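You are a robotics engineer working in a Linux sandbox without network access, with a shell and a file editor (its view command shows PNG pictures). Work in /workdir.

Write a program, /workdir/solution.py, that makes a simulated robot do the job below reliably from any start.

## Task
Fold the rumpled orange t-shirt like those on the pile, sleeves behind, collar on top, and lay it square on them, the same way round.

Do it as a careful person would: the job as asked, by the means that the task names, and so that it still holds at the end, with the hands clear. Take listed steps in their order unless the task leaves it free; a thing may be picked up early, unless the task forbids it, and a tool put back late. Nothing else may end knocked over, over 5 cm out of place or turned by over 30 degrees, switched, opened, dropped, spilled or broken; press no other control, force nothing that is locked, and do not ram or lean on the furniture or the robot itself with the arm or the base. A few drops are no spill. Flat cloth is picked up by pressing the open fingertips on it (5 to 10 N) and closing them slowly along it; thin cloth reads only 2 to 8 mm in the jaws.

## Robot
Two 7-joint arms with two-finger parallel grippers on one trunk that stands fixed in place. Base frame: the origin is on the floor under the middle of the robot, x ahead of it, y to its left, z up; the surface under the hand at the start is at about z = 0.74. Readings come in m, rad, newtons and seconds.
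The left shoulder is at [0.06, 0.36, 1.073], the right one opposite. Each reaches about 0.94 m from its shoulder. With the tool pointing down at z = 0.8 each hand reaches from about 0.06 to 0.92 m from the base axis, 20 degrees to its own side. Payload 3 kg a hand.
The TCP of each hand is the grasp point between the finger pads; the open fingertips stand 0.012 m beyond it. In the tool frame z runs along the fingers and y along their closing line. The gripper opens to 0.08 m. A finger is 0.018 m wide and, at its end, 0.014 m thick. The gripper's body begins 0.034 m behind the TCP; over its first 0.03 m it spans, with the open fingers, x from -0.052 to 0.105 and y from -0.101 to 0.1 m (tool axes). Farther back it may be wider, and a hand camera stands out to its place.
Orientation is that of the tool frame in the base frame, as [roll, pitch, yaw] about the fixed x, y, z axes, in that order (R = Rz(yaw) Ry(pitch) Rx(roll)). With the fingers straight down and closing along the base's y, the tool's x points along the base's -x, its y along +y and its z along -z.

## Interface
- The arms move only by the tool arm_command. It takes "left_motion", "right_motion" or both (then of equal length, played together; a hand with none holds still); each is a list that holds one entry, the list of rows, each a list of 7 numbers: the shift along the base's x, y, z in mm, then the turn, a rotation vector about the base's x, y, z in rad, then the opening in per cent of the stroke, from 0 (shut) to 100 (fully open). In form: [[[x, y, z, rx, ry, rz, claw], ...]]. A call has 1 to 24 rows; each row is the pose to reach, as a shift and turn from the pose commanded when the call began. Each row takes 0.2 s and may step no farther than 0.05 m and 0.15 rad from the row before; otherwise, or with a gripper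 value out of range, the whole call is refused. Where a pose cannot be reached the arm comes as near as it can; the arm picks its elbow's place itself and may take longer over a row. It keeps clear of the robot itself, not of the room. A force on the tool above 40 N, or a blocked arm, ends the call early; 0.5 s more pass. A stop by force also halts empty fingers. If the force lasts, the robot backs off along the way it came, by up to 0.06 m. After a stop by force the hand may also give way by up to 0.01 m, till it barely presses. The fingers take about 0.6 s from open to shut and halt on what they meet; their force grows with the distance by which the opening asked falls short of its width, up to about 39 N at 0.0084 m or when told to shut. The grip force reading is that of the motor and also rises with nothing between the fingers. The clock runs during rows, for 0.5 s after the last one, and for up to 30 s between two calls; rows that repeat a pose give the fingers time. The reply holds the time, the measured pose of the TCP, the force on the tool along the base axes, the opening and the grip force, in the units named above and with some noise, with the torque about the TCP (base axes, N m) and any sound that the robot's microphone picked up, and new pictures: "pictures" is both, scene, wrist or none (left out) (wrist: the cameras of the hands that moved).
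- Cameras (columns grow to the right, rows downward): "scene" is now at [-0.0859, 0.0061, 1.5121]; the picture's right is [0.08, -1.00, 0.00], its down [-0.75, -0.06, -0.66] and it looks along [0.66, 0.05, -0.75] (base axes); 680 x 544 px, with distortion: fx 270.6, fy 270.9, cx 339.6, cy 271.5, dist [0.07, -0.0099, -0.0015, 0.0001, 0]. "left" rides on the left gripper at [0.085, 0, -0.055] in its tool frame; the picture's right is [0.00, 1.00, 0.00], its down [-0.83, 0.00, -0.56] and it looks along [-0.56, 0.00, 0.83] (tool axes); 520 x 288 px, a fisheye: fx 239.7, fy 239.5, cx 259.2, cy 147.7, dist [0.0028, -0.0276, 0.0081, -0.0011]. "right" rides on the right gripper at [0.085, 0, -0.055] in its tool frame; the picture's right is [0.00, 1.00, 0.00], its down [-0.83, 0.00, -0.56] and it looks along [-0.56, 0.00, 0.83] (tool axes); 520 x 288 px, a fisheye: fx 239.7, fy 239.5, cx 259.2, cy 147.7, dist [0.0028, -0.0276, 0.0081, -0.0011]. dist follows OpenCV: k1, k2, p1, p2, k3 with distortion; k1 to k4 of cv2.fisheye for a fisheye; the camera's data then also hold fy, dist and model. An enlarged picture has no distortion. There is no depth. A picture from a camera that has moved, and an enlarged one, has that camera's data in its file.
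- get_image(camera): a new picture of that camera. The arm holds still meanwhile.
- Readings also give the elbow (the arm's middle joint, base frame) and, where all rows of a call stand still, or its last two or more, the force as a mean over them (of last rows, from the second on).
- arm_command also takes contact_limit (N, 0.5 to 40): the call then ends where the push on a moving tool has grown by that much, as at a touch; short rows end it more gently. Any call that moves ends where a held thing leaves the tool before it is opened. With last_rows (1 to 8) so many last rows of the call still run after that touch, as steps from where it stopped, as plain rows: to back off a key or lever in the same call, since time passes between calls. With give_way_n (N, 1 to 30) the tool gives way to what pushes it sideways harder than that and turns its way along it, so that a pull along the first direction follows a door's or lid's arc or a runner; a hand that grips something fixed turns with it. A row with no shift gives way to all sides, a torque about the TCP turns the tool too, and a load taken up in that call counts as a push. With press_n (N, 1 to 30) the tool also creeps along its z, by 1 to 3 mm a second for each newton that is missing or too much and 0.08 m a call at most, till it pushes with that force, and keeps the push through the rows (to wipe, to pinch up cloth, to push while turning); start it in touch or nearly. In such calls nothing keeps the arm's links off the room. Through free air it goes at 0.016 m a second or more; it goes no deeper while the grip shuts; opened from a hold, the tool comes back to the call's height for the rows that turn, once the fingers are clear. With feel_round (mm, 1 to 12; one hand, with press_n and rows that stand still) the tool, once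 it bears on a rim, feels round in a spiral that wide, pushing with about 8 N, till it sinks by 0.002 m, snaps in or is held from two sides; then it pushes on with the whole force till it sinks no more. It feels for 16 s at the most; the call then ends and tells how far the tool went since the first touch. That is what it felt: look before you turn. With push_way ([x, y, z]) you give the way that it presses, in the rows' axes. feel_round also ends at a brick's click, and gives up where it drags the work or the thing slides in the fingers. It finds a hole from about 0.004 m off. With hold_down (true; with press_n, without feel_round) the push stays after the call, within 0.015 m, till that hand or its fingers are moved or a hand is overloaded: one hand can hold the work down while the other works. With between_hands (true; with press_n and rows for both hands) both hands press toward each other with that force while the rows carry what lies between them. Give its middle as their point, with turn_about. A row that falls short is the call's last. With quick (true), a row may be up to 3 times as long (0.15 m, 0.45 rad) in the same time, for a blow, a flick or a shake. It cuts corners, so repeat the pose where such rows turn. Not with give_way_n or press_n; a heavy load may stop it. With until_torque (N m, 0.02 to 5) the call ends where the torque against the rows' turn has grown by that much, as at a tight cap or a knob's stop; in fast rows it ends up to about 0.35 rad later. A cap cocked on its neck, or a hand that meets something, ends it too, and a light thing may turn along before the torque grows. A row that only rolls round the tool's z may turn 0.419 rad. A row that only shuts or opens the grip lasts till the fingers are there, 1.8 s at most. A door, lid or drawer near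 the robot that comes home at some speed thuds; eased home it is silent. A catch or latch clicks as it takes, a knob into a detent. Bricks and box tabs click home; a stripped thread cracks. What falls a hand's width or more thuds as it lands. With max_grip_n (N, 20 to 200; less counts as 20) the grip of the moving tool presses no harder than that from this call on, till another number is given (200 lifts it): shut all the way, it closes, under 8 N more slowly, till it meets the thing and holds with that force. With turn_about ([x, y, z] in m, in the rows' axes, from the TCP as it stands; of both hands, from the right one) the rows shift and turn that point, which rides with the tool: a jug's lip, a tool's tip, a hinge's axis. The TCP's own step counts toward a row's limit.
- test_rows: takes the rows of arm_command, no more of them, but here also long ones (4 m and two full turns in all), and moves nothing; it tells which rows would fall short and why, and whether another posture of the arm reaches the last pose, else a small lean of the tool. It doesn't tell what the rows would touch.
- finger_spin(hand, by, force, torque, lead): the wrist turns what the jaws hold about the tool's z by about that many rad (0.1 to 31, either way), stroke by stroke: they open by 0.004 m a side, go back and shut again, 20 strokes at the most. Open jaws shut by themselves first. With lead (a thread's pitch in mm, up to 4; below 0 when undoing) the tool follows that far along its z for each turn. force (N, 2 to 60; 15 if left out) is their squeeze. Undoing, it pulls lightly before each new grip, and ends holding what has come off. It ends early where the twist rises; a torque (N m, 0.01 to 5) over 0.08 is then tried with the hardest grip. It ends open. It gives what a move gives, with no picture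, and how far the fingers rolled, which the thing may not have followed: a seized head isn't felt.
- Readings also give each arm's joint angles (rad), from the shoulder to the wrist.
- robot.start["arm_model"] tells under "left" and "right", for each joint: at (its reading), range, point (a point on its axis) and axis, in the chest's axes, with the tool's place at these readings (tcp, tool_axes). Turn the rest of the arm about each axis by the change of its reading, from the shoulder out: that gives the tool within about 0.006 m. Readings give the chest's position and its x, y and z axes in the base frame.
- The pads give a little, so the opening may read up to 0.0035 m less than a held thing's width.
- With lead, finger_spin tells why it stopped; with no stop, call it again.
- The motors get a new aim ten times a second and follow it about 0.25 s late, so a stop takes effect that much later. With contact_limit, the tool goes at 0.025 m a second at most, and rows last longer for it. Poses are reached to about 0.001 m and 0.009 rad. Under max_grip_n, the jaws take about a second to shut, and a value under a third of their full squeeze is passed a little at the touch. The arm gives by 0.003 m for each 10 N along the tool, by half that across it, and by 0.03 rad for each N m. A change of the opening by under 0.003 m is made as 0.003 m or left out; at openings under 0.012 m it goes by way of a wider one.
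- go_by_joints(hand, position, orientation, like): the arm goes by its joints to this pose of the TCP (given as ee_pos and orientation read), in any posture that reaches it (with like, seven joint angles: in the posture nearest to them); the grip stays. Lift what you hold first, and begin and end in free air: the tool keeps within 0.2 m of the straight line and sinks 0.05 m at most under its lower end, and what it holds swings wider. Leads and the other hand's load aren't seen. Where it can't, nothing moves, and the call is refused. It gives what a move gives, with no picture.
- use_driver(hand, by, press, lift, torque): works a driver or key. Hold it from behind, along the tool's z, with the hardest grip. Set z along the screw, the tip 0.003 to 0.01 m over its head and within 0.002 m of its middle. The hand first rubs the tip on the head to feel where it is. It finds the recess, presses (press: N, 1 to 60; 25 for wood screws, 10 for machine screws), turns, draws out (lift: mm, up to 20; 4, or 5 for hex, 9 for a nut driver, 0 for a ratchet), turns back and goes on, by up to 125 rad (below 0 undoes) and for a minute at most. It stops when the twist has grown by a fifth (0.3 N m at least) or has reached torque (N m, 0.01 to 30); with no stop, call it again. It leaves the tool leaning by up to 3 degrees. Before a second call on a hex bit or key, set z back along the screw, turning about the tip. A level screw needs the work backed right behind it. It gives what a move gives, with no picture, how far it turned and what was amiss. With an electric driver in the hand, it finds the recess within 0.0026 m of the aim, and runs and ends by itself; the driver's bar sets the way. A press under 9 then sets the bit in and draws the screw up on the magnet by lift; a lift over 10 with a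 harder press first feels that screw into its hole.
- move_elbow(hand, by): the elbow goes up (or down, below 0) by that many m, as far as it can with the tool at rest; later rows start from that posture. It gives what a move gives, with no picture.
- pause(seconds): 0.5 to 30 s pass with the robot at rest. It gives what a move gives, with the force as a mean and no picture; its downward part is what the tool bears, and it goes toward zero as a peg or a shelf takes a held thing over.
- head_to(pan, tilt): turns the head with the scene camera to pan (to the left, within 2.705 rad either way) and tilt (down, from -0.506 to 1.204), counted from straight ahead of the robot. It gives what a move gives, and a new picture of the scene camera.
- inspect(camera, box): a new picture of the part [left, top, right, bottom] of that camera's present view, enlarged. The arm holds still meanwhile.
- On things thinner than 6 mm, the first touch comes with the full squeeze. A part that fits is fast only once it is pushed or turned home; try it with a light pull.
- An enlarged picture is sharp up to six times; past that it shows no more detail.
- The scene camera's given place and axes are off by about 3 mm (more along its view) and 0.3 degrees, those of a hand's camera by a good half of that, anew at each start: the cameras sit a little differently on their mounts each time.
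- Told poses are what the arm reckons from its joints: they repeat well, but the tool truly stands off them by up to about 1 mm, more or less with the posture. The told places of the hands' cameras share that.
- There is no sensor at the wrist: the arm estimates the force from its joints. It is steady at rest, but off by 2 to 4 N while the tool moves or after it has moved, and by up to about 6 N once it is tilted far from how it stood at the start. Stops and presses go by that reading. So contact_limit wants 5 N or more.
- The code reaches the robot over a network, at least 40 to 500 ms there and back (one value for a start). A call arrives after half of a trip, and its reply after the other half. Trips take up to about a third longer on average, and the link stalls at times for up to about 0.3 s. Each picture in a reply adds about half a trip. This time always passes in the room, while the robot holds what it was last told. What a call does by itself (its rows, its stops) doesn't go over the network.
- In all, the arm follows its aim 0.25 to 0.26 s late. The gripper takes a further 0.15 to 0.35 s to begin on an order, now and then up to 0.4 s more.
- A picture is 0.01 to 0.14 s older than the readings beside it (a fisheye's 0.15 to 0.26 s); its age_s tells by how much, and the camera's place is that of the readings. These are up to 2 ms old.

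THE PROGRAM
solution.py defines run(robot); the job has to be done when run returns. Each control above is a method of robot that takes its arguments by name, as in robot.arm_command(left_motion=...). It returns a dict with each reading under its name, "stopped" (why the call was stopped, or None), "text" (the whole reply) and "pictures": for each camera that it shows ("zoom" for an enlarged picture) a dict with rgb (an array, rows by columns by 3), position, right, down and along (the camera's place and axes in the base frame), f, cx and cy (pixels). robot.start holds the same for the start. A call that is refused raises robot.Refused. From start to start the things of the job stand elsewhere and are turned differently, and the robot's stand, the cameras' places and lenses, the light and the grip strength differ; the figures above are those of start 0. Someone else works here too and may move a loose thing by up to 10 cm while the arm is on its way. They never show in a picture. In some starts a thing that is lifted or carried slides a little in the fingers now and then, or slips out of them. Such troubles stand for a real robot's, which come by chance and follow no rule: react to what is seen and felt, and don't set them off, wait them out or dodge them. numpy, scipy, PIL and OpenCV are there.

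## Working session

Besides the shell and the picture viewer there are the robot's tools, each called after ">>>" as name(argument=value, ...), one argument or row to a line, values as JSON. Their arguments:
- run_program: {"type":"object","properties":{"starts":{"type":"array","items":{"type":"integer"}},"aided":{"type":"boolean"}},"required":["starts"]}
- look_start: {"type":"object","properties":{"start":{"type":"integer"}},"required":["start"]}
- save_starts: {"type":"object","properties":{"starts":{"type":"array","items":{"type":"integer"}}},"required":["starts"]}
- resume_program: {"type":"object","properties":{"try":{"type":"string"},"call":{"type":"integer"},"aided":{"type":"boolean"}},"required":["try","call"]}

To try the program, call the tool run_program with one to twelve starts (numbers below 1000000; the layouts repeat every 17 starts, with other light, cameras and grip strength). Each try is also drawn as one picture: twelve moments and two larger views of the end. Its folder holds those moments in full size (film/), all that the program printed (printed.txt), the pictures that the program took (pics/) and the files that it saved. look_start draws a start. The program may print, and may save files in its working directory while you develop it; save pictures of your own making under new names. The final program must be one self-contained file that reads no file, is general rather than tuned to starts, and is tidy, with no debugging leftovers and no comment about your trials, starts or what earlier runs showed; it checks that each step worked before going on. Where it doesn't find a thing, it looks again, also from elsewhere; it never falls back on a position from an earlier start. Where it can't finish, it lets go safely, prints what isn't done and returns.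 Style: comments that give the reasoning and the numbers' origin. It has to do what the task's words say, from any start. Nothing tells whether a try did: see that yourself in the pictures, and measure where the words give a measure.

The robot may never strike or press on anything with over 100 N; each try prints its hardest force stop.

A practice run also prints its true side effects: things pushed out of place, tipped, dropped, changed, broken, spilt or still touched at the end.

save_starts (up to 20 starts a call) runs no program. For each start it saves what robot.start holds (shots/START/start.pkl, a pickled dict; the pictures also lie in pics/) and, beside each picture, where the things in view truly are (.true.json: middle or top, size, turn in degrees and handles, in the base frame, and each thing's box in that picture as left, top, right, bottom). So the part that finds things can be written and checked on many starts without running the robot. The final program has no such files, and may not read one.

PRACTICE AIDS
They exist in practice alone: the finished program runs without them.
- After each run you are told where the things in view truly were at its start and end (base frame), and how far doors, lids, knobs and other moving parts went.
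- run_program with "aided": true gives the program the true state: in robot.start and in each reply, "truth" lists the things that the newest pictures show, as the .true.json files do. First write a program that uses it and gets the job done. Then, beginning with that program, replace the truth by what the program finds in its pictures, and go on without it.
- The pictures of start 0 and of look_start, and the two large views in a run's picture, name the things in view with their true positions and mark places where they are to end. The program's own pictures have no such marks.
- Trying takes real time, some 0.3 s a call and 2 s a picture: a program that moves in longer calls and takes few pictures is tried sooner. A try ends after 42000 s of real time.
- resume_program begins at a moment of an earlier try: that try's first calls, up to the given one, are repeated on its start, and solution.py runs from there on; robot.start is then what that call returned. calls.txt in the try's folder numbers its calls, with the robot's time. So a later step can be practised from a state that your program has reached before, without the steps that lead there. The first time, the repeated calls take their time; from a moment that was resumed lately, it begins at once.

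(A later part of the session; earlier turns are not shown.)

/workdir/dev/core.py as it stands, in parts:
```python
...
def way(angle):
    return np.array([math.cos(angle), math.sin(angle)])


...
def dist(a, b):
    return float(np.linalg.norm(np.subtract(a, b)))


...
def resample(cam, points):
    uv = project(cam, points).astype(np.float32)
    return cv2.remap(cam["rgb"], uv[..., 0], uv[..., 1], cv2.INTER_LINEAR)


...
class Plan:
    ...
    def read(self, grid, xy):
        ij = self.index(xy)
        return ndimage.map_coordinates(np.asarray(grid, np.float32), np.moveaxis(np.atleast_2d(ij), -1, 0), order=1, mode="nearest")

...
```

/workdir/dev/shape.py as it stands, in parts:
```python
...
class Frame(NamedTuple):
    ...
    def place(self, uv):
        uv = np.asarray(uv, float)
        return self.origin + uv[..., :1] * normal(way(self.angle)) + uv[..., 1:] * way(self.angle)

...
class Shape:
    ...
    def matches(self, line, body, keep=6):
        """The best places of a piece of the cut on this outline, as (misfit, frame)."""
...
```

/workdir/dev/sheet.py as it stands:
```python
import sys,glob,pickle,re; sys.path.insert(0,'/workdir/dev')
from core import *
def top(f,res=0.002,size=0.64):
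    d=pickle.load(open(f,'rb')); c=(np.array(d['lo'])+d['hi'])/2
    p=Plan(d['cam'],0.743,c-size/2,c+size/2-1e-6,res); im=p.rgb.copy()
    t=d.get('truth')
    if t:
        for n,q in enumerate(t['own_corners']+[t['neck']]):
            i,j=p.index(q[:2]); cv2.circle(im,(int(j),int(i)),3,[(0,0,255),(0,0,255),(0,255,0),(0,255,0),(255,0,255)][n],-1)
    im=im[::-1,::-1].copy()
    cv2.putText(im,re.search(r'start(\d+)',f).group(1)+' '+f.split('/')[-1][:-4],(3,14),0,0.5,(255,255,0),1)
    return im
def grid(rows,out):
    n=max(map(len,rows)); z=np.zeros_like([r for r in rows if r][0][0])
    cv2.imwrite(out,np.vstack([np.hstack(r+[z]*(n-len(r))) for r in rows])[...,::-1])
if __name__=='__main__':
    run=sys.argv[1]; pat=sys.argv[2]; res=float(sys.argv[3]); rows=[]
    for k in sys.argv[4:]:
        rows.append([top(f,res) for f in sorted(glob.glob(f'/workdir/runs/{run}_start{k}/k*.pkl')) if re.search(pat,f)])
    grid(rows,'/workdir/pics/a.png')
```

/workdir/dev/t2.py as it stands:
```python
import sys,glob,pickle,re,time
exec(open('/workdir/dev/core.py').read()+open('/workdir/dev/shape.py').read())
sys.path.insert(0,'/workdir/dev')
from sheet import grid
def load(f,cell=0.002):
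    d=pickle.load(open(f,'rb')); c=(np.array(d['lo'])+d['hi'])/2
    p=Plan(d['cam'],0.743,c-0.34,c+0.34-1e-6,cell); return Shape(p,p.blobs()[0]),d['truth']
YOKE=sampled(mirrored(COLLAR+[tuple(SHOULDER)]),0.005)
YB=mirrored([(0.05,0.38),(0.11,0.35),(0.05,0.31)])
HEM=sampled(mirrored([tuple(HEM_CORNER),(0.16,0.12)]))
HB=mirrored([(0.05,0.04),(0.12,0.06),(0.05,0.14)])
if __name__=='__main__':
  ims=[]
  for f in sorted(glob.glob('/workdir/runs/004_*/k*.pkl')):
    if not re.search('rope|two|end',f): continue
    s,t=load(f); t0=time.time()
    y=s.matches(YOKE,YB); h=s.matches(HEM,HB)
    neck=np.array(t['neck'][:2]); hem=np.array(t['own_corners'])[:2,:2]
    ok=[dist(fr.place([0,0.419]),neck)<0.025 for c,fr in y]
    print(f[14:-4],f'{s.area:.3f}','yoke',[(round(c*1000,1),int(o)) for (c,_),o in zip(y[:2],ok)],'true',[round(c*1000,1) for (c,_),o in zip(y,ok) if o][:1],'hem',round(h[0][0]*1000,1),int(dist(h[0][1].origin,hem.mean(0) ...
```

```bash
cd /workdir; sed -i 's/return np.array(\[math.cos(angle), math.sin(angle)\])/return np.array([np.cos(angle), np.sin(angle)])/' dev/core.py; python3 dev/t2.py
```

```text
004_start0/k02_rope 0.057 yoke [(5.3, 0), (5.4, 0)] true [] hem 8.1 0 0.2s
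004_start0/k05_two 0.095 yoke [(1.4, 1), (3.2, 0)] true [1.4] hem 11.7 0 0.2s
004_start0/k08_end 0.107 yoke [(5.2, 0), (5.2, 0)] true [] hem 2.4 1 0.2s
004_start1/k02_rope 0.049 yoke [(2.6, 0), (2.6, 0)] true [] hem 5.8 0 0.2s
004_start1/k05_two 0.053 yoke [(5.6, 0), (5.6, 0)] true [] hem 7.6 0 0.1s
004_start1/k08_two 0.052 yoke [(3.4, 0), (3.4, 0)] true [] hem 4.8 0 0.2s
004_start1/k12_end 0.057 yoke [(3.5, 0), (3.5, 0)] true [] hem 8.5 0 0.2s
004_start10/k02_rope 0.052 yoke [(4.0, 0), (4.2, 0)] true [] hem 7.8 0 0.1s
004_start10/k05_two 0.064 yoke [(2.8, 0), (2.8, 0)] true [] hem 10.3 0 0.2s
004_start10/k08_two 0.125 yoke [(3.2, 0), (3.4, 1)] true [3.4] hem 5.6 1 0.2s
004_start10/k11_end 0.139 yoke [(2.1, 1), (2.1, 1)] true [2.1] hem 2.5 1 0.2s
004_start12/k02_rope 0.051 yoke [(3.7, 0), (3.7, 0)] true [] hem 8.8 0 0.1s
004_start12/k05_two 0.044 yoke [(4.9, 1), (5.9, 0)] true [4.9] hem 11.5 0 0.1s
004_start12/k08_end 0.055 yoke [(5.3, 0), (5.3, 0)] true [] hem 8.7 0 0.2s
004_start13/k02_rope 0.042 yoke [(3.8, 0), (3.8, 0)] true [] hem 6.1 0 0.2s
004_start13/k05_two 0.087 yoke [(2.8, 0), (2.8, 0)] true [] hem 13.6 0 0.2s
004_start13/k08_two 0.088 yoke [(2.9, 0), (2.9, 0)] true [] hem 13.4 0 0.1s
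004_start13/k12_end 0.086 yoke [(3.7, 0), (3.7, 0)] true [] hem 12.9 0 0.2s
004_start15/k02_rope 0.054 yoke [(4.9, 0), (5.3, 0)] true [] hem 7.8 0 0.1s
004_start15/k05_two 0.100 yoke [(1.7, 1), (3.0, 0)] true [1.7] hem 6.9 0 0.2s
004_start15/k08_end 0.026 yoke [(6.3, 0), (6.3, 0)] true [] hem 20.1 0 0.1s
004_start2/k02_rope 0.043 yoke [(3.5, 0), (4.5, 0)] true [] hem 8.7 0 0.1s
004_start2/k05_two 0.108 yoke [(1.3, 1), (2.3, 0)] true [1.3] hem 10.6 0 0.1s
004_start2/k08_end 0.109 yoke [(5.2, 0), (5.7, 0)] true [] hem 3.0 0 0.1s
004_start3/k02_rope 0.068 yoke [(1.9, 1), (2.9, 0)] true [1.9] hem 6.8 0 0.1s
004_start3/k05_two 0.110 yoke [(5.6, 0), (5.6, 0)] true [] hem 1.4 1 0.1s
004_start3/k08_end 0.104 yoke [(3.9, 0), (4.0, 0)] true [] hem 1.4 1 0.2s
004_start5/k02_rope 0.045 yoke [(3.8, 0), (3.8, 0)] true [] hem 9.2 0 0.1s
004_start5/k05_two 0.076 yoke [(5.2, 0), (5.2, 0)] true [] hem 7.8 0 0.2s
004_start5/k09_end 0.076 yoke [(5.0, 0), (5.0, 0)] true [] hem 7.7 0 0.1s
004_start7/k02_rope 0.044 yoke [(4.1, 0), (4.1, 0)] true [] hem 7.1 0 0.1s
004_start7/k05_two 0.079 yoke [(4.2, 0), (4.3, 0)] true [] hem 12.6 0 0.1s
004_start7/k08_two 0.123 yoke [(2.2, 1), (3.4, 0)] true [2.2] hem 4.8 1 0.2s
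004_start7/k11_end 0.123 yoke [(5.3, 0), (5.3, 0)] true [] hem 2.9 1 0.2s
004_start8/k02_rope 0.049 yoke [(4.3, 0), (4.4, 0)] true [] hem 6.9 0 0.1s
004_start8/k05_two 0.073 yoke [(4.3, 0), (4.3, 0)] true [] hem 8.9 0 0.1s
004_start8/k09_end 0.071 yoke [(4.7, 0), (4.7, 0)] true [] hem 7.1 0 0.1s
004_start9/k02_rope 0.052 yoke [(3.4, 0), (3.4, 0)] true [] hem 7.4 0 0.1s
004_start9/k05_two 0.039 yoke [(4.7, 0), (4.7, 0)] true [] hem 11.1 0 0.1s
004_start9/k08_two 0.140 yoke [(1.9, 1), (2.9, 0)] true [1.9] hem 1.1 1 0.1s
004_start9/k11_end 0.103 yoke [(2.4, 1), (2.8, 0)] true [2.4] hem 5.1 0 0.1s
```

```bash
cd /workdir; cat > /tmp/t3.py <<'E'
exec(open('/workdir/dev/t2.py').read().split("if __name__")[0])
ims=[]
for f in ['0/k05_two','10/k08_two','10/k11_end','12/k05_two','15/k05_two','2/k05_two','3/k02_rope','7/k08_two','9/k08_two','9/k11_end']:
    f='/workdir/runs/004_start'+f+'.pkl'; s,t=load(f,0.001); neck=np.array(t['neck'][:2])
    c,fr=min(s.matches(YOKE,YB),key=lambda m:m[0]+(dist(m[1].place([0,0.419]),neck)>0.025))
    U,V=np.meshgrid(np.arange(0.17,-0.17,-0.0008),np.arange(0.46,0.33,-0.0008))
    im=resample(pickle.load(open(f,'rb'))['cam'],np.dstack([fr.place(np.dstack([U,V])),np.full(U.shape,0.743)]))
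    for u,v in YOKE: cv2.circle(im,(int((0.17-u)/0.0008),int((0.46-v)/0.0008)),1,(0,255,255),-1)
    ims.append(im)
grid([ims[:4],ims[4:8],ims[8:]],'/workdir/pics/a.png')
E
python3 /tmp/t3.py
```

```text
(no output)
```

View /workdir/pics/a.png

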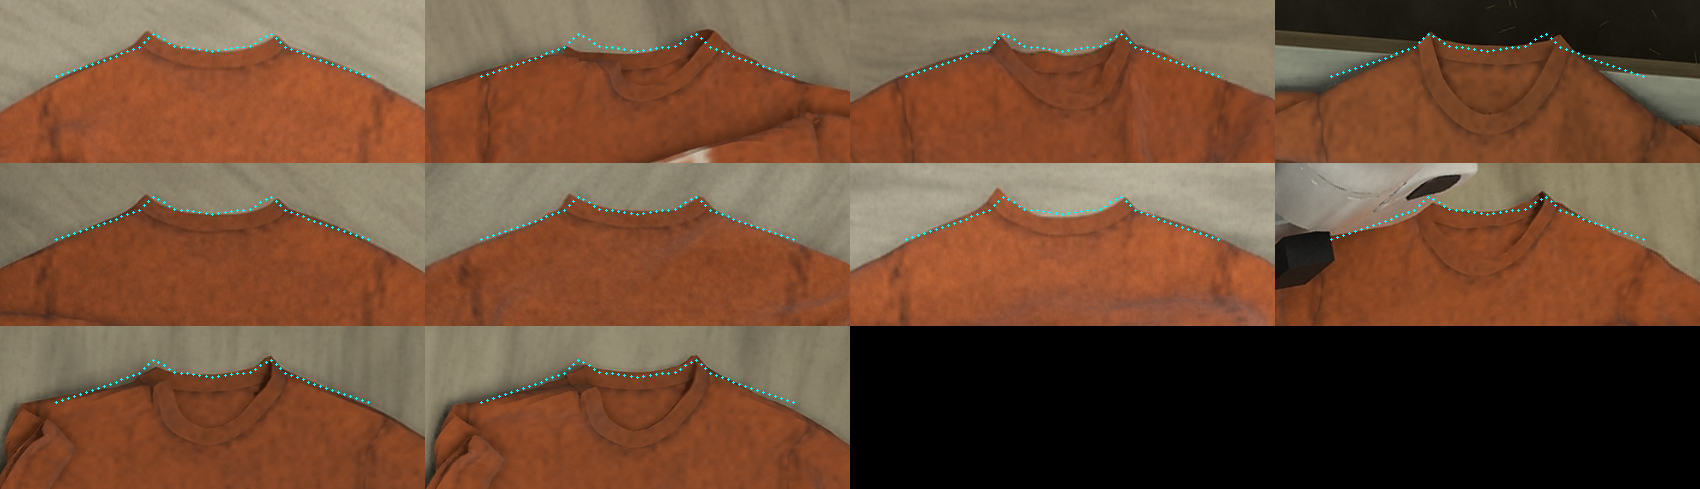

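```bash
cd /workdir; ls; ls dev runs; cat dev/core.py
```

```text
dev
pics
runs
shots
solution.py
start0
dev:
base.py
core.py
e1.py
e2.py
endview.py
fake.py
log.py
p1.py
p2.py
p3.py
p4.py
raw.py
shape.py
sheet.py
t1.py
t2.py
view.py
x.py

runs:
002_start0
003_start0
003_start10
003_start13
003_start15
003_start8
003_start9
004_start0
004_start1
004_start10
004_start12
004_start13
004_start15
004_start2
004_start3
004_start5
004_start7
004_start8
004_start9
005_start16
006_start10
007_start10
008_start10
009_start10
010_start10
011_start10
012_start10
013_start10
import math
from typing import NamedTuple

import cv2
import numpy as np
from scipy import ndimage, optimize
from scipy.spatial.transform import Rotation

HANDS = ("left", "right")
SIDE = {"left": 1, "right": -1}
UP = np.array([0.0, 0.0, 1.0])
NOMINAL_TOP = 0.74
TIP = 0.012
HALF_FINGER = 0.009


class GiveUp(Exception):
    pass


def unit(v):
    v = np.asarray(v, float)
    return v / max(np.linalg.norm(v), 1e-9)


def heading(v):
    return math.atan2(v[1], v[0])


def way(angle):
    return np.array([np.cos(angle), np.sin(angle)])


def normal(v):
    return np.array([-v[1], v[0]])


def wrap(angle):
    return (angle + math.pi) % (2 * math.pi) - math.pi


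def dist(a, b):
    return float(np.linalg.norm(np.subtract(a, b)))


def at(xy, z):
    return np.array([xy[0], xy[1], z], float)


# ---------------------------------------------------------------- arms

class Pose(NamedTuple):
    pos: np.ndarray
    yaw: float
    lean: np.ndarray
    claw: float

    def rotation(self):
        tip = Rotation.from_rotvec([self.lean[1], -self.lean[0], 0.0])
        return tip * Rotation.from_euler("z", self.yaw) * Rotation.from_euler("y", math.pi)

    def toward(self, other, share):
        return Pose(*(a + (b - a) * share for a, b in zip(self, other)))


def shoulder(hand):
    return np.array([0.06, 0.36 * SIDE[hand], 1.073])


def outward(hand, pos):
    return unit(np.asarray(pos)[:2] - shoulder(hand)[:2])


def stretch_of(hand, pos, lean):
    size = np.linalg.norm(lean)
    axis = at(unit(lean) * math.sin(size), -math.cos(size))
    arm = pos - 0.207 * axis - shoulder(hand)
    along = arm @ axis
    return math.hypot(along, np.linalg.norm(arm - along * axis) - 0.088)


def lean_to_reach(hand, pos, toward=None, most=1.3, limit=0.69):
    toward = outward(hand, pos) if toward is None else toward
    for size in np.arange(0, most + 1e-6, 0.025):
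        if stretch_of(hand, pos, toward * size) <= limit:
            return toward * size
    return None


def wrist_room(hand, pos, yaw):
    joint = SIDE[hand] * (yaw - heading(outward(hand, pos)))
    return min(joint + 3.648, 2.077 - joint)


class Arms:
    def __init__(self, robot):
        self.robot = robot
        self.reading = robot.start
        self.pose = {}
        for hand in HANDS:
            self.pose[hand] = self.measured(hand, None)

    def measured(self, hand, near):
        r = self.reading
        pos = np.array(r[hand + "_ee_pos"], float)
        turn = Rotation.from_euler("xyz", r[hand + "_orientation"])
        axis = turn.apply(UP)
        lean = unit(axis[:2]) * math.acos(min(1.0, -axis[2]))
        upright = Rotation.from_rotvec([-lean[1], lean[0], 0.0]) * turn
        yaw = heading(-upright.apply([1.0, 0, 0]))
        about = heading(outward(hand, pos)) + SIDE[hand] * r[hand + "_joint angles"][6]
        claw = near.claw if near else (0.0 if r[hand + "_grip_force"] > 3 else min(100.0, r[hand + "_finger_gap"] / 0.0008))
        return Pose(pos, about + wrap(yaw - about), lean, claw)

    def gap(self, hand):
        return self.reading[hand + "_finger_gap"]

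    def force(self, hand):
        return np.array(self.reading[hand + "_wrist_force"], float)

    def send(self, rows, **options):
        motion = {}
        for hand in rows[0]:
            base = self.pose[hand]
            back = base.rotation().inv()
            motion[hand + "_motion"] = [[[*map(float, (row[hand].pos - base.pos) * 1000),
                                          *map(float, (row[hand].rotation() * back).as_rotvec()),
                                          float(np.clip(row[hand].claw, 0, 100))] for row in rows]]
        self.reading = self.robot.arm_command(pictures="none", **motion, **options)
        done = not self.reading["stopped"] and "short by" not in self.reading["text"]
        for hand, goal in rows[-1].items():
            self.pose[hand] = self.measured(hand, goal)
            done &= dist(self.pose[hand].pos, goal.pos) < 0.03
        LOG(self, rows, options, done)  #DEV
        return done

    def move(self, *stages, step=0.047, **options):
        hands = [h for h in HANDS if any(h in s for s in stages)]
        now = {h: self.pose[h] for h in hands}
        rows = []
        for stage in stages:
            goal = {h: stage.get(h, now[h]) for h in hands}
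            count = stage.get("rows", 1)
            for h in hands:
                turn = math.hypot(goal[h].yaw - now[h].yaw, dist(goal[h].lean, now[h].lean)) * 1.1
                turn = min(turn * 1.3, abs(goal[h].yaw - now[h].yaw) + dist(goal[h].lean, now[h].lean))
                count = max(count, math.ceil(dist(goal[h].pos, now[h].pos) / stage.get("step", step)), math.ceil(turn / 0.145))
            rows += [{h: now[h].toward(goal[h], k / count) for h in hands} for k in range(1, count + 1)]
            now = goal
        while rows:
            count = min(24, len(rows))
            while max(abs(rows[count - 1][h].yaw - self.pose[h].yaw) + dist(rows[count - 1][h].lean, self.pose[h].lean) for h in hands) > 3.0:
                count -= 1
            if not self.send(rows[:count], **options):
                return False
            rows = rows[count:]
        return True

    def aim(self, hand, pos, yaw=None, claw=None, lean=None):
        pos = np.asarray(pos, float)
        now = self.pose[hand]
        if lean is None:
            lean = lean_to_reach(hand, pos)
            if lean is None:
                lean = outward(hand, pos) * 1.0
        return Pose(pos, now.yaw if yaw is None else yaw, lean, now.claw if claw is None else claw)


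# ---------------------------------------------------------------- pictures

def project(cam, points):
    rel = np.asarray(points, float) - cam["position"]
    depth = np.maximum(rel @ cam["along"], 1e-3)
    x, y = rel @ cam["right"] / depth, rel @ cam["down"] / depth
    k = cam.get("dist")
    if k is not None and cam.get("model") == "fisheye":
        r = np.hypot(x, y) + 1e-9
        t = np.arctan(r)
        grow = t * (1 + k[0] * t**2 + k[1] * t**4 + k[2] * t**6 + k[3] * t**8) / r
        x, y = x * grow, y * grow
    elif k is not None:
        r2 = np.minimum(x * x + y * y, 4.0)
        grow = 1 + k[0] * r2 + k[1] * r2**2 + k[4] * r2**3
        x, y = (x * grow + 2 * k[2] * x * y + k[3] * (r2 + 2 * x * x),
                y * grow + k[2] * (r2 + 2 * y * y) + 2 * k[3] * x * y)
    return np.stack([cam["f"] * x + cam["cx"], cam.get("fy", cam["f"]) * y + cam["cy"]], -1)


def resample(cam, points):
    uv = project(cam, points).astype(np.float32)
    return cv2.remap(cam["rgb"], uv[..., 0], uv[..., 1], cv2.INTER_LINEAR)


def redness(rgb):
    f = cv2.GaussianBlur(rgb.astype(np.float32), (0, 0), 0.8)
    return (f[..., 0] - f[..., 1]) / (f[..., 0] + f[..., 1] + 12)


class Plan:
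    """A picture redrawn as a map of a level plane: rows run along x, columns along y."""

    def __init__(self, cam, z, low, high, cell=0.002):
        self.low, self.cell = np.array(low, float), cell
        xs, ys = (np.arange(a, b, cell) for a, b in zip(low, high))
        self.xy = np.stack(np.meshgrid(xs, ys, indexing="ij"), -1)
        self.rgb = resample(cam, np.dstack([self.xy, np.full(self.xy.shape[:2], z)]))
        self.orange = redness(self.rgb) > 0.16

    def index(self, xy):
        return (np.asarray(xy) - self.low) / self.cell

    def read(self, grid, xy):
        ij = self.index(xy)
        return ndimage.map_coordinates(np.asarray(grid, np.float32), np.moveaxis(np.atleast_2d(ij), -1, 0), order=1, mode="nearest")

    def outline(self, mask):
        rims, _ = cv2.findContours(mask.astype(np.uint8), cv2.RETR_EXTERNAL, cv2.CHAIN_APPROX_NONE)
        return self.low + max(rims, key=len)[:, 0, ::-1] * self.cell

    def blobs(self, within=None, least=0.004):
        mask = self.orange if within is None else self.orange & within
        mask = ndimage.binary_opening(ndimage.binary_fill_holes(mask), iterations=1)
        labels, count = ndimage.label(mask)
        found = [labels == k for k in range(1, count + 1) if (labels == k).sum() * self.cell**2 > least]
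        return sorted(found, key=lambda m: -m.sum())
```

```bash
cd /workdir; cat dev/shape.py dev/t2.py dev/log.py
```

```text
# ---------------------------------------------------------------- the shirt's outline

class Frame(NamedTuple):
    """Where a shirt lies: u runs across it, v from the hem's middle to the collar."""
    origin: np.ndarray
    angle: float

    def place(self, uv):
        uv = np.asarray(uv, float)
        return self.origin + uv[..., :1] * normal(way(self.angle)) + uv[..., 1:] * way(self.angle)

    def own(self, xy):
        rel = np.asarray(xy) - self.origin
        return np.stack([rel @ normal(way(self.angle)), rel @ way(self.angle)], -1)


def mirrored(half):
    return np.vstack([np.array(half)[::-1] * [-1, 1], half])


def sampled(line, step=0.008):
    line = np.asarray(line, float)
    run = np.r_[0, np.cumsum(np.linalg.norm(np.diff(line, axis=0), axis=1))]
    spots = np.linspace(0, run[-1], int(run[-1] / step) + 1)
    return np.stack([np.interp(spots, run, line[:, k]) for k in (0, 1)], -1)


COLLAR = [(0.0, 0.419), (0.03, 0.423), (0.047, 0.433), (0.06, 0.421)]
SHOULDER = np.array([0.125, 0.399])
HEM_CORNER = np.array([0.158, 0.0])
ARMPIT = np.array([0.161, 0.25])


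class Shape:
    """An outline on the table, with each place's signed distance from it (below zero inside)."""

    def __init__(self, plan, mask):
        self.plan, self.mask = plan, mask
        self.points = plan.xy[mask]
        self.centre = self.points.mean(0)
        self.area = mask.sum() * plan.cell**2
        rim = plan.outline(mask)
        self.rim = sampled(ndimage.gaussian_filter1d(np.vstack([rim, rim[:1]]), 1.5, axis=0, mode="wrap"), 0.003)[:-1]
        outside, inside = ndimage.distance_transform_edt(~mask), ndimage.distance_transform_edt(mask)
        self.field = ndimage.gaussian_filter(np.where(mask, 0.5 - inside, outside - 0.5), 0.8) * plan.cell

    def beyond(self, xy):
        return self.plan.read(self.field, xy)

    def matches(self, line, body, keep=6):
        """The best places of a piece of the cut on this outline, as (misfit, frame)."""
        middle = line.mean(0)

        def misfit(places):
            c, s = np.cos(places[..., 2:3]), np.sin(places[..., 2:3])

            def beyond(uv):
                u, v = (uv - middle).T
                return self.beyond(np.stack([places[..., 0:1] + v * c - u * s, places[..., 1:2] + v * s + u * c], -1))
            return np.concatenate([beyond(line), np.maximum(beyond(body), 0)], -1)

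        anchor = line[len(line) // 2] - middle
        turns = np.arange(0, 2 * math.pi, 0.1)
        spots = self.rim[::2, None] - anchor[0] * normal(way(turns)).T - anchor[1] * way(turns).T
        places = np.dstack([spots, np.broadcast_to(turns, spots.shape[:2])]).reshape(-1, 3)
        cost = np.minimum(np.abs(misfit(places)), 0.02).mean(-1)
        found = []
        for _ in range(keep):
            first = places[np.argmin(cost)]
            cost[(np.linalg.norm(places[:, :2] - first[:2], axis=1) < 0.03) & (abs(wrap(places[:, 2] - first[2])) < 0.4)] = 1
            fit = optimize.least_squares(lambda p: misfit(p[None])[0], first, loss="soft_l1", f_scale=0.003,
                                         x_scale=[1, 1, 5], diff_step=1e-3, max_nfev=25)
            frame = Frame(fit.x[:2], float(wrap(fit.x[2])))
            found.append((float(np.abs(fit.fun).sum() / len(line)), frame._replace(origin=frame.place(-middle))))
        return sorted(found, key=lambda f: f[0])
import sys,glob,pickle,re,time
exec(open('/workdir/dev/core.py').read()+open('/workdir/dev/shape.py').read())
sys.path.insert(0,'/workdir/dev')
from sheet import grid
def load(f,cell=0.002):
    d=pickle.load(open(f,'rb')); c=(np.array(d['lo'])+d['hi'])/2
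    p=Plan(d['cam'],0.743,c-0.34,c+0.34-1e-6,cell); return Shape(p,p.blobs()[0]),d['truth']
YOKE=sampled(mirrored(COLLAR+[tuple(SHOULDER)]),0.005)
YB=mirrored([(0.05,0.38),(0.11,0.35),(0.05,0.31)])
HEM=sampled(mirrored([tuple(HEM_CORNER),(0.16,0.12)]))
HB=mirrored([(0.05,0.04),(0.12,0.06),(0.05,0.14)])
if __name__=='__main__':
  ims=[]
  for f in sorted(glob.glob('/workdir/runs/004_*/k*.pkl')):
    if not re.search('rope|two|end',f): continue
    s,t=load(f); t0=time.time()
    y=s.matches(YOKE,YB); h=s.matches(HEM,HB)
    neck=np.array(t['neck'][:2]); hem=np.array(t['own_corners'])[:2,:2]
    ok=[dist(fr.place([0,0.419]),neck)<0.025 for c,fr in y]
    print(f[14:-4],f'{s.area:.3f}','yoke',[(round(c*1000,1),int(o)) for (c,_),o in zip(y[:2],ok)],'true',[round(c*1000,1) for (c,_),o in zip(y,ok) if o][:1],'hem',round(h[0][0]*1000,1),int(dist(h[0][1].origin,hem.mean(0))<0.03),f'{time.time()-t0:.1f}s')
import time, pickle, sys
_OUT=open('full.txt','w')
def DEV(*a): print(*a,file=_OUT,flush=True)
_T0=time.time(); _N=[0]; _TRUTH=[None]
_PILE=[None]
def _truth(rep):
    p=[(t['centre'][:2],t['yaw'],t['tilt']) for t in rep.get('truth',[]) or [] if 'yaw' in t and 'folded' in t['name']]
    if p: _PILE[0]=p
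    for t in rep.get('truth',[]) or []:
        if 'own_corners' in t: _TRUTH[0]=t; return t
def LOG(arms, rows, options, done):
    r=arms.reading; t=_truth(r)
    s=f"[{time.time()-_T0:.0f}s t={r['t']}] {len(rows)} rows {options or ''} {'' if done else 'NOT DONE'}"
    for h in rows[0]:
        s+=f" | {h[0]} {r[h+'_ee_pos']} err={dist(r[h+'_ee_pos'],rows[-1][h].pos)*1000:.0f} yaw={rows[-1][h].yaw:.2f} lean={np.linalg.norm(rows[-1][h].lean):.2f} F={r[h+'_wrist_force']} gap={r[h+'_finger_gap']} g={r[h+'_grip_force']} q={[round(v,1) for v in r[h+'_joint angles']]}"
    DEV(s)
    if not done or r['stopped']: DEV('   !!', r['stopped'], '|', ' / '.join(l for l in r['text'].split('\n') if not l.startswith(('left_','right_','chest','head','t:','left joints','right joints')))[:400])
    if t: DEV('      T', t['own_corners'], t['neck'], t['lies_open'], t['top_z'])
def KEEP(name, **what):
    _N[0]+=1
    what['truth']=_TRUTH[0]; what['pile']=_PILE[0]
    pickle.dump(what, open(f'k{_N[0]:02d}_{name}.pkl','wb'))
    DEV('   keep', _N[0], name, _PILE[0])
LAY={0:0.6105,1:0.4585,2:0.6274,3:0.5425,4:0.5904,5:0.4799,6:0.4323,7:0.5441,8:0.6322,9:0.5885,10:0.5816,11:0.6428,12:0.5078,13:0.5464,14:0.5243,15:0.5398,16:0.5756}
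NEAR={0:.285,1:.19,2:.28,3:.235,4:.44,5:.24,6:.24,7:.285,8:.24,9:.29,10:.29,11:.39,12:.29,13:.24,14:.24,15:.24,16:.19}
def layout(robot):
    return min(LAY,key=lambda k:abs(LAY[k]-robot.start['left_ee_pos'][0]))
```

```bash
cd /workdir; cat dev/x.py dev/e1.py dev/e2.py
```

```text
class X:
    """experiment helpers"""
    def __init__(s, robot, k):
        s.robot=robot; s.a=Arms(robot); s.k=k
        s.scene=robot.get_image(camera='scene')['pictures']['scene']
        s.top=0.74; s.floor=0.7524; s.near=NEAR[k]
    def zoom(s, pts):
        uv=project(s.scene,pts); lo=np.maximum(uv.min(0),0); hi=np.minimum(uv.max(0),[679,543])
        rep=s.robot.inspect(camera='scene',box=[int(v) for v in (*lo,*hi)]); _truth(rep)
        return rep['pictures']['zoom']
    def go(s,*st,**o):
        if not s.a.move(*st,**o): raise GiveUp('move')
    def park(s,hands=HANDS):
        a=s.a
        up={h:a.aim(h,at(a.pose[h].pos,max(a.pose[h].pos[2],0.90))) for h in hands}
        P={h:a.aim(h,[0.55,0.38*SIDE[h],1.10],yaw=-SIDE[h]*0.5,claw=45) for h in hands}
        s.go(up,P)
        for h in hands:
            q=a.reading[h+'_joint angles']
            if max(abs(q[0]),abs(q[2]),abs(q[4]))>0.7:
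                like=[0,0,0,2.0,0,1.13,-0.5]
                a.reading=s.robot.go_by_joints(hand=h,position=list(map(float,P[h].pos)),orientation=list(map(float,P[h].rotation().as_euler('xyz'))),like=like)
                a.pose[h]=a.measured(h,P[h]); DEV('   joints',q,'->',a.reading[h+'_joint angles'],a.reading['t'],a.reading['stopped'])
    def look(s,name,c,r=0.3,z=0.003):
        lo,hi=np.array(c)-r,np.array(c)+r
        cam=s.zoom([[x,y,s.top] for x in (lo[0],hi[0]) for y in (lo[1],hi[1])])
        KEEP(name,cam=cam,lo=lo,hi=hi)
        p=Plan(cam,s.top+z,lo,hi)
        bl=p.blobs()
        return p,min(bl,key=lambda m:dist(p.xy[m].mean(0),c)) if bl else None
    def grip_pose(s,h,xy,close,turn=0.0,claw=45,prefer=None):
        best=None
        for dev in (0,0.3,-0.3,0.6,-0.6,0.9,-0.9,1.2,-1.2,1.57):
            for k in range(-3,4):
                yaw=close+dev-math.pi/2+k*math.pi
                pos=at(xy,s.top+0.012)
                if min(wrist_room(h,pos,yaw),wrist_room(h,pos,yaw+turn))<0.25: continue
                fwd=way(yaw); sign=1 if fwd@outward(h,pos)>0 else -1
                lean=lean_to_reach(h,pos,fwd*sign,0.2 if sign>0 else 0.6)
                if lean is None: continue
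                cost=abs(dev)+2*np.linalg.norm(lean)+0.1*abs(yaw+turn+SIDE[h]*(1.2 if prefer is None else prefer))
                if best is None or cost<best[0]: best=(cost,yaw,lean)
        size=np.linalg.norm(best[2])
        return Pose(at(xy,s.floor-TIP+TIP*math.cos(size)+HALF_FINGER*math.sin(size)),best[1],best[2],claw)
    def pinch(s,grips,thick=0.003,press=6,inward=None):
        a=s.a
        lift=lambda dz:{h:g._replace(pos=g.pos+UP*dz) for h,g in grips.items()}
        s.go({h:a.aim(h,g.pos+UP*0.15,g.yaw,g.claw) for h,g in grips.items()})
        s.go(lift(thick+0.025),{**lift(thick+0.004),'rows':2})
        s.go({**{h:a.pose[h] for h in grips},'rows':4},press_n=press,push_way=[0,0,-1])
        rise={h:0.0035 if a.pose[h].pos[2]<grips[h].pos[2]+0.001 else 0.0 for h in grips}
        DEV('   thickness',{h:round(1000*(a.pose[h].pos[2]-grips[h].pos[2]),1) for h in grips})
        P={h:a.pose[h]._replace(pos=a.pose[h].pos+UP*rise[h]) for h in grips}
        st=[P] if any(rise.values()) else []
        sh={h:at(inward[h] if inward else way(grips[h].yaw+math.pi/2),0)*0.009 for h in grips}
        E={h:p._replace(pos=p.pos+sh[h],claw=0) for h,p in P.items()}
        s.go(*st,{**E,'rows':4},{**E,'rows':2})
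    def letgo(s,hands,claw=35):
        a=s.a
        o={h:a.pose[h]._replace(pos=a.pose[h].pos+UP*0.0025,claw=claw) for h in hands}
        return [o,{**o,'rows':4},{h:a.aim(h,p.pos+UP*0.14,claw=claw) for h,p in o.items()}]
    def carry(s,stages,claw=35):
        """stages, then open and rise, in as few calls as possible"""
        a=s.a; last=stages[-1]; hands=[h for h in HANDS if h in last]
        s.go(*stages)
        s.go(*s.letgo(hands,claw))
    def fold(s,moves,close,thick=0.003,land=0.010,high=0.33,prefer=None):
        a=s.a
        g={h:s.grip_pose(h,m[0],close,prefer=prefer) for h,m in moves.items()}
        s.pinch(g,thick,inward={h:unit(m[1]-m[0]) for h,m in moves.items()})
        moves={h:(a.pose[h].pos[:2],m[1]) for h,m in moves.items()}
        st=[]
        for t in np.linspace(0,math.pi,8)[1:]:
            f=(1-math.cos(t))/2
            st.append({h:a.aim(h,at(m[0]+(m[1]-m[0])*f,s.floor+thick+(land-thick)*f+high*dist(*m)*math.sin(t)),claw=0) for h,m in moves.items()})
        s.carry(st)
def run(robot):
    s=X(robot,10); a=s.a
    O=np.array([0.319,0.050]); d=unit([1,0.025]); n=normal(d); W=0.092
    c=O+d*0.21
    def uv(p,m): o=p.outline(m)-O; return o@n,o@d
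    s.park()
    for rnd in range(2):
        for h in HANDS:
            sd=SIDE[h]
            for v0,v1 in ((0.26,0.36),(0.03,0.06)) if rnd==0 else ((0.0,0.43),):
                if (rnd,h,v0)==(0,'left',0.26): continue
                p,m=s.look(f'side{h[0]}',c)
                u,v=uv(p,m); u=u*sd; ok=(v>v0)&(v<v1)
                i=np.argmax(np.where(ok,u,-1)); e=u[i]; vv=float(np.clip(v[i],0.03,0.385))
                DEV('side',h,e,vv)
                if e<W+0.018: continue
                g=e-0.016; reach=g-0.018-W
                s.fold({h:(O+d*vv+n*sd*g,O+d*vv+n*sd*(W-reach-0.004))},heading(n),prefer=0)
                s.park([h])
    p,m=s.look('strip',c)
    u,v=uv(p,m); v0=np.percentile(v,3); ok=v<v0+0.05; ul,ur=u[ok].max(),u[ok].min(); DEV('strip',v0,ul,ur,v.max())
    mid=(ul+ur)/2; half=max(0.078,(ul-ur)/2-0.018)
    mv={h:(O+d*(v0+0.018)+n*(mid+SIDE[h]*half),O+d*(v.max()-0.05)+n*SIDE[h]*half) for h in HANDS}
    s.fold(mv,heading(d),thick=0.006,land=0.02,high=0.42)
    s.park()
    s.look('folded',O+d*0.32,0.2,0.01)
def run(robot):
    s=X(robot,10); a=s.a; h='right'
    PC=np.array([0.588,-0.36]); D=way(math.radians(-23)); N=normal(D); PT=0.782-0.74
    d=np.array([1.0,0]); n=normal(d); turn=heading(D)
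    def snap(name):
        KEEP(name,cam=s.zoom([[PC[0]+i*0.16,PC[1]+0.06+j*0.25,z] for i in(-1,1) for j in(-1,1) for z in(0.74,0.9)]))
    Z=s.floor+PT
    G=np.array([0.645,-0.028])
    g=s.grip_pose(h,G,math.pi/2,turn,claw=60,prefer=0)
    g=g._replace(yaw=0.0)
    s.pinch({h:g},thick=0.013,press=9,inward={h:n})
    y=g.yaw+turn; P=lambda t,z,l=0,y=y:{h:a.aim(h,at(PC-N*t,Z+z),y,lean=N*l),'step':0.035}
    s.go({**{h:a.pose[h]},'rows':2},{h:a.aim(h,at(G+[0.005,-0.03],Z+0.03))},P(-0.15,0.06,0.3))
    path={'A':[(-0.05,0.11),(0.02,0.105),(0.07,0.06),(0.10,0.02)],
          'B':[(-0.09,0.21),(-0.07,0.16),(0.03,0.08),(0.10,0.02)],
          'C':[(-0.05,0.045),(0.02,0.04),(0.07,0.035),(0.10,0.02)]}[V]
    for t,z in path:
        s.go(P(t,z,0.55)); snap('drag')
    s.go(*s.letgo([h],45)); s.park([h])
    s.look('end',PC,0.2,0.055)
```

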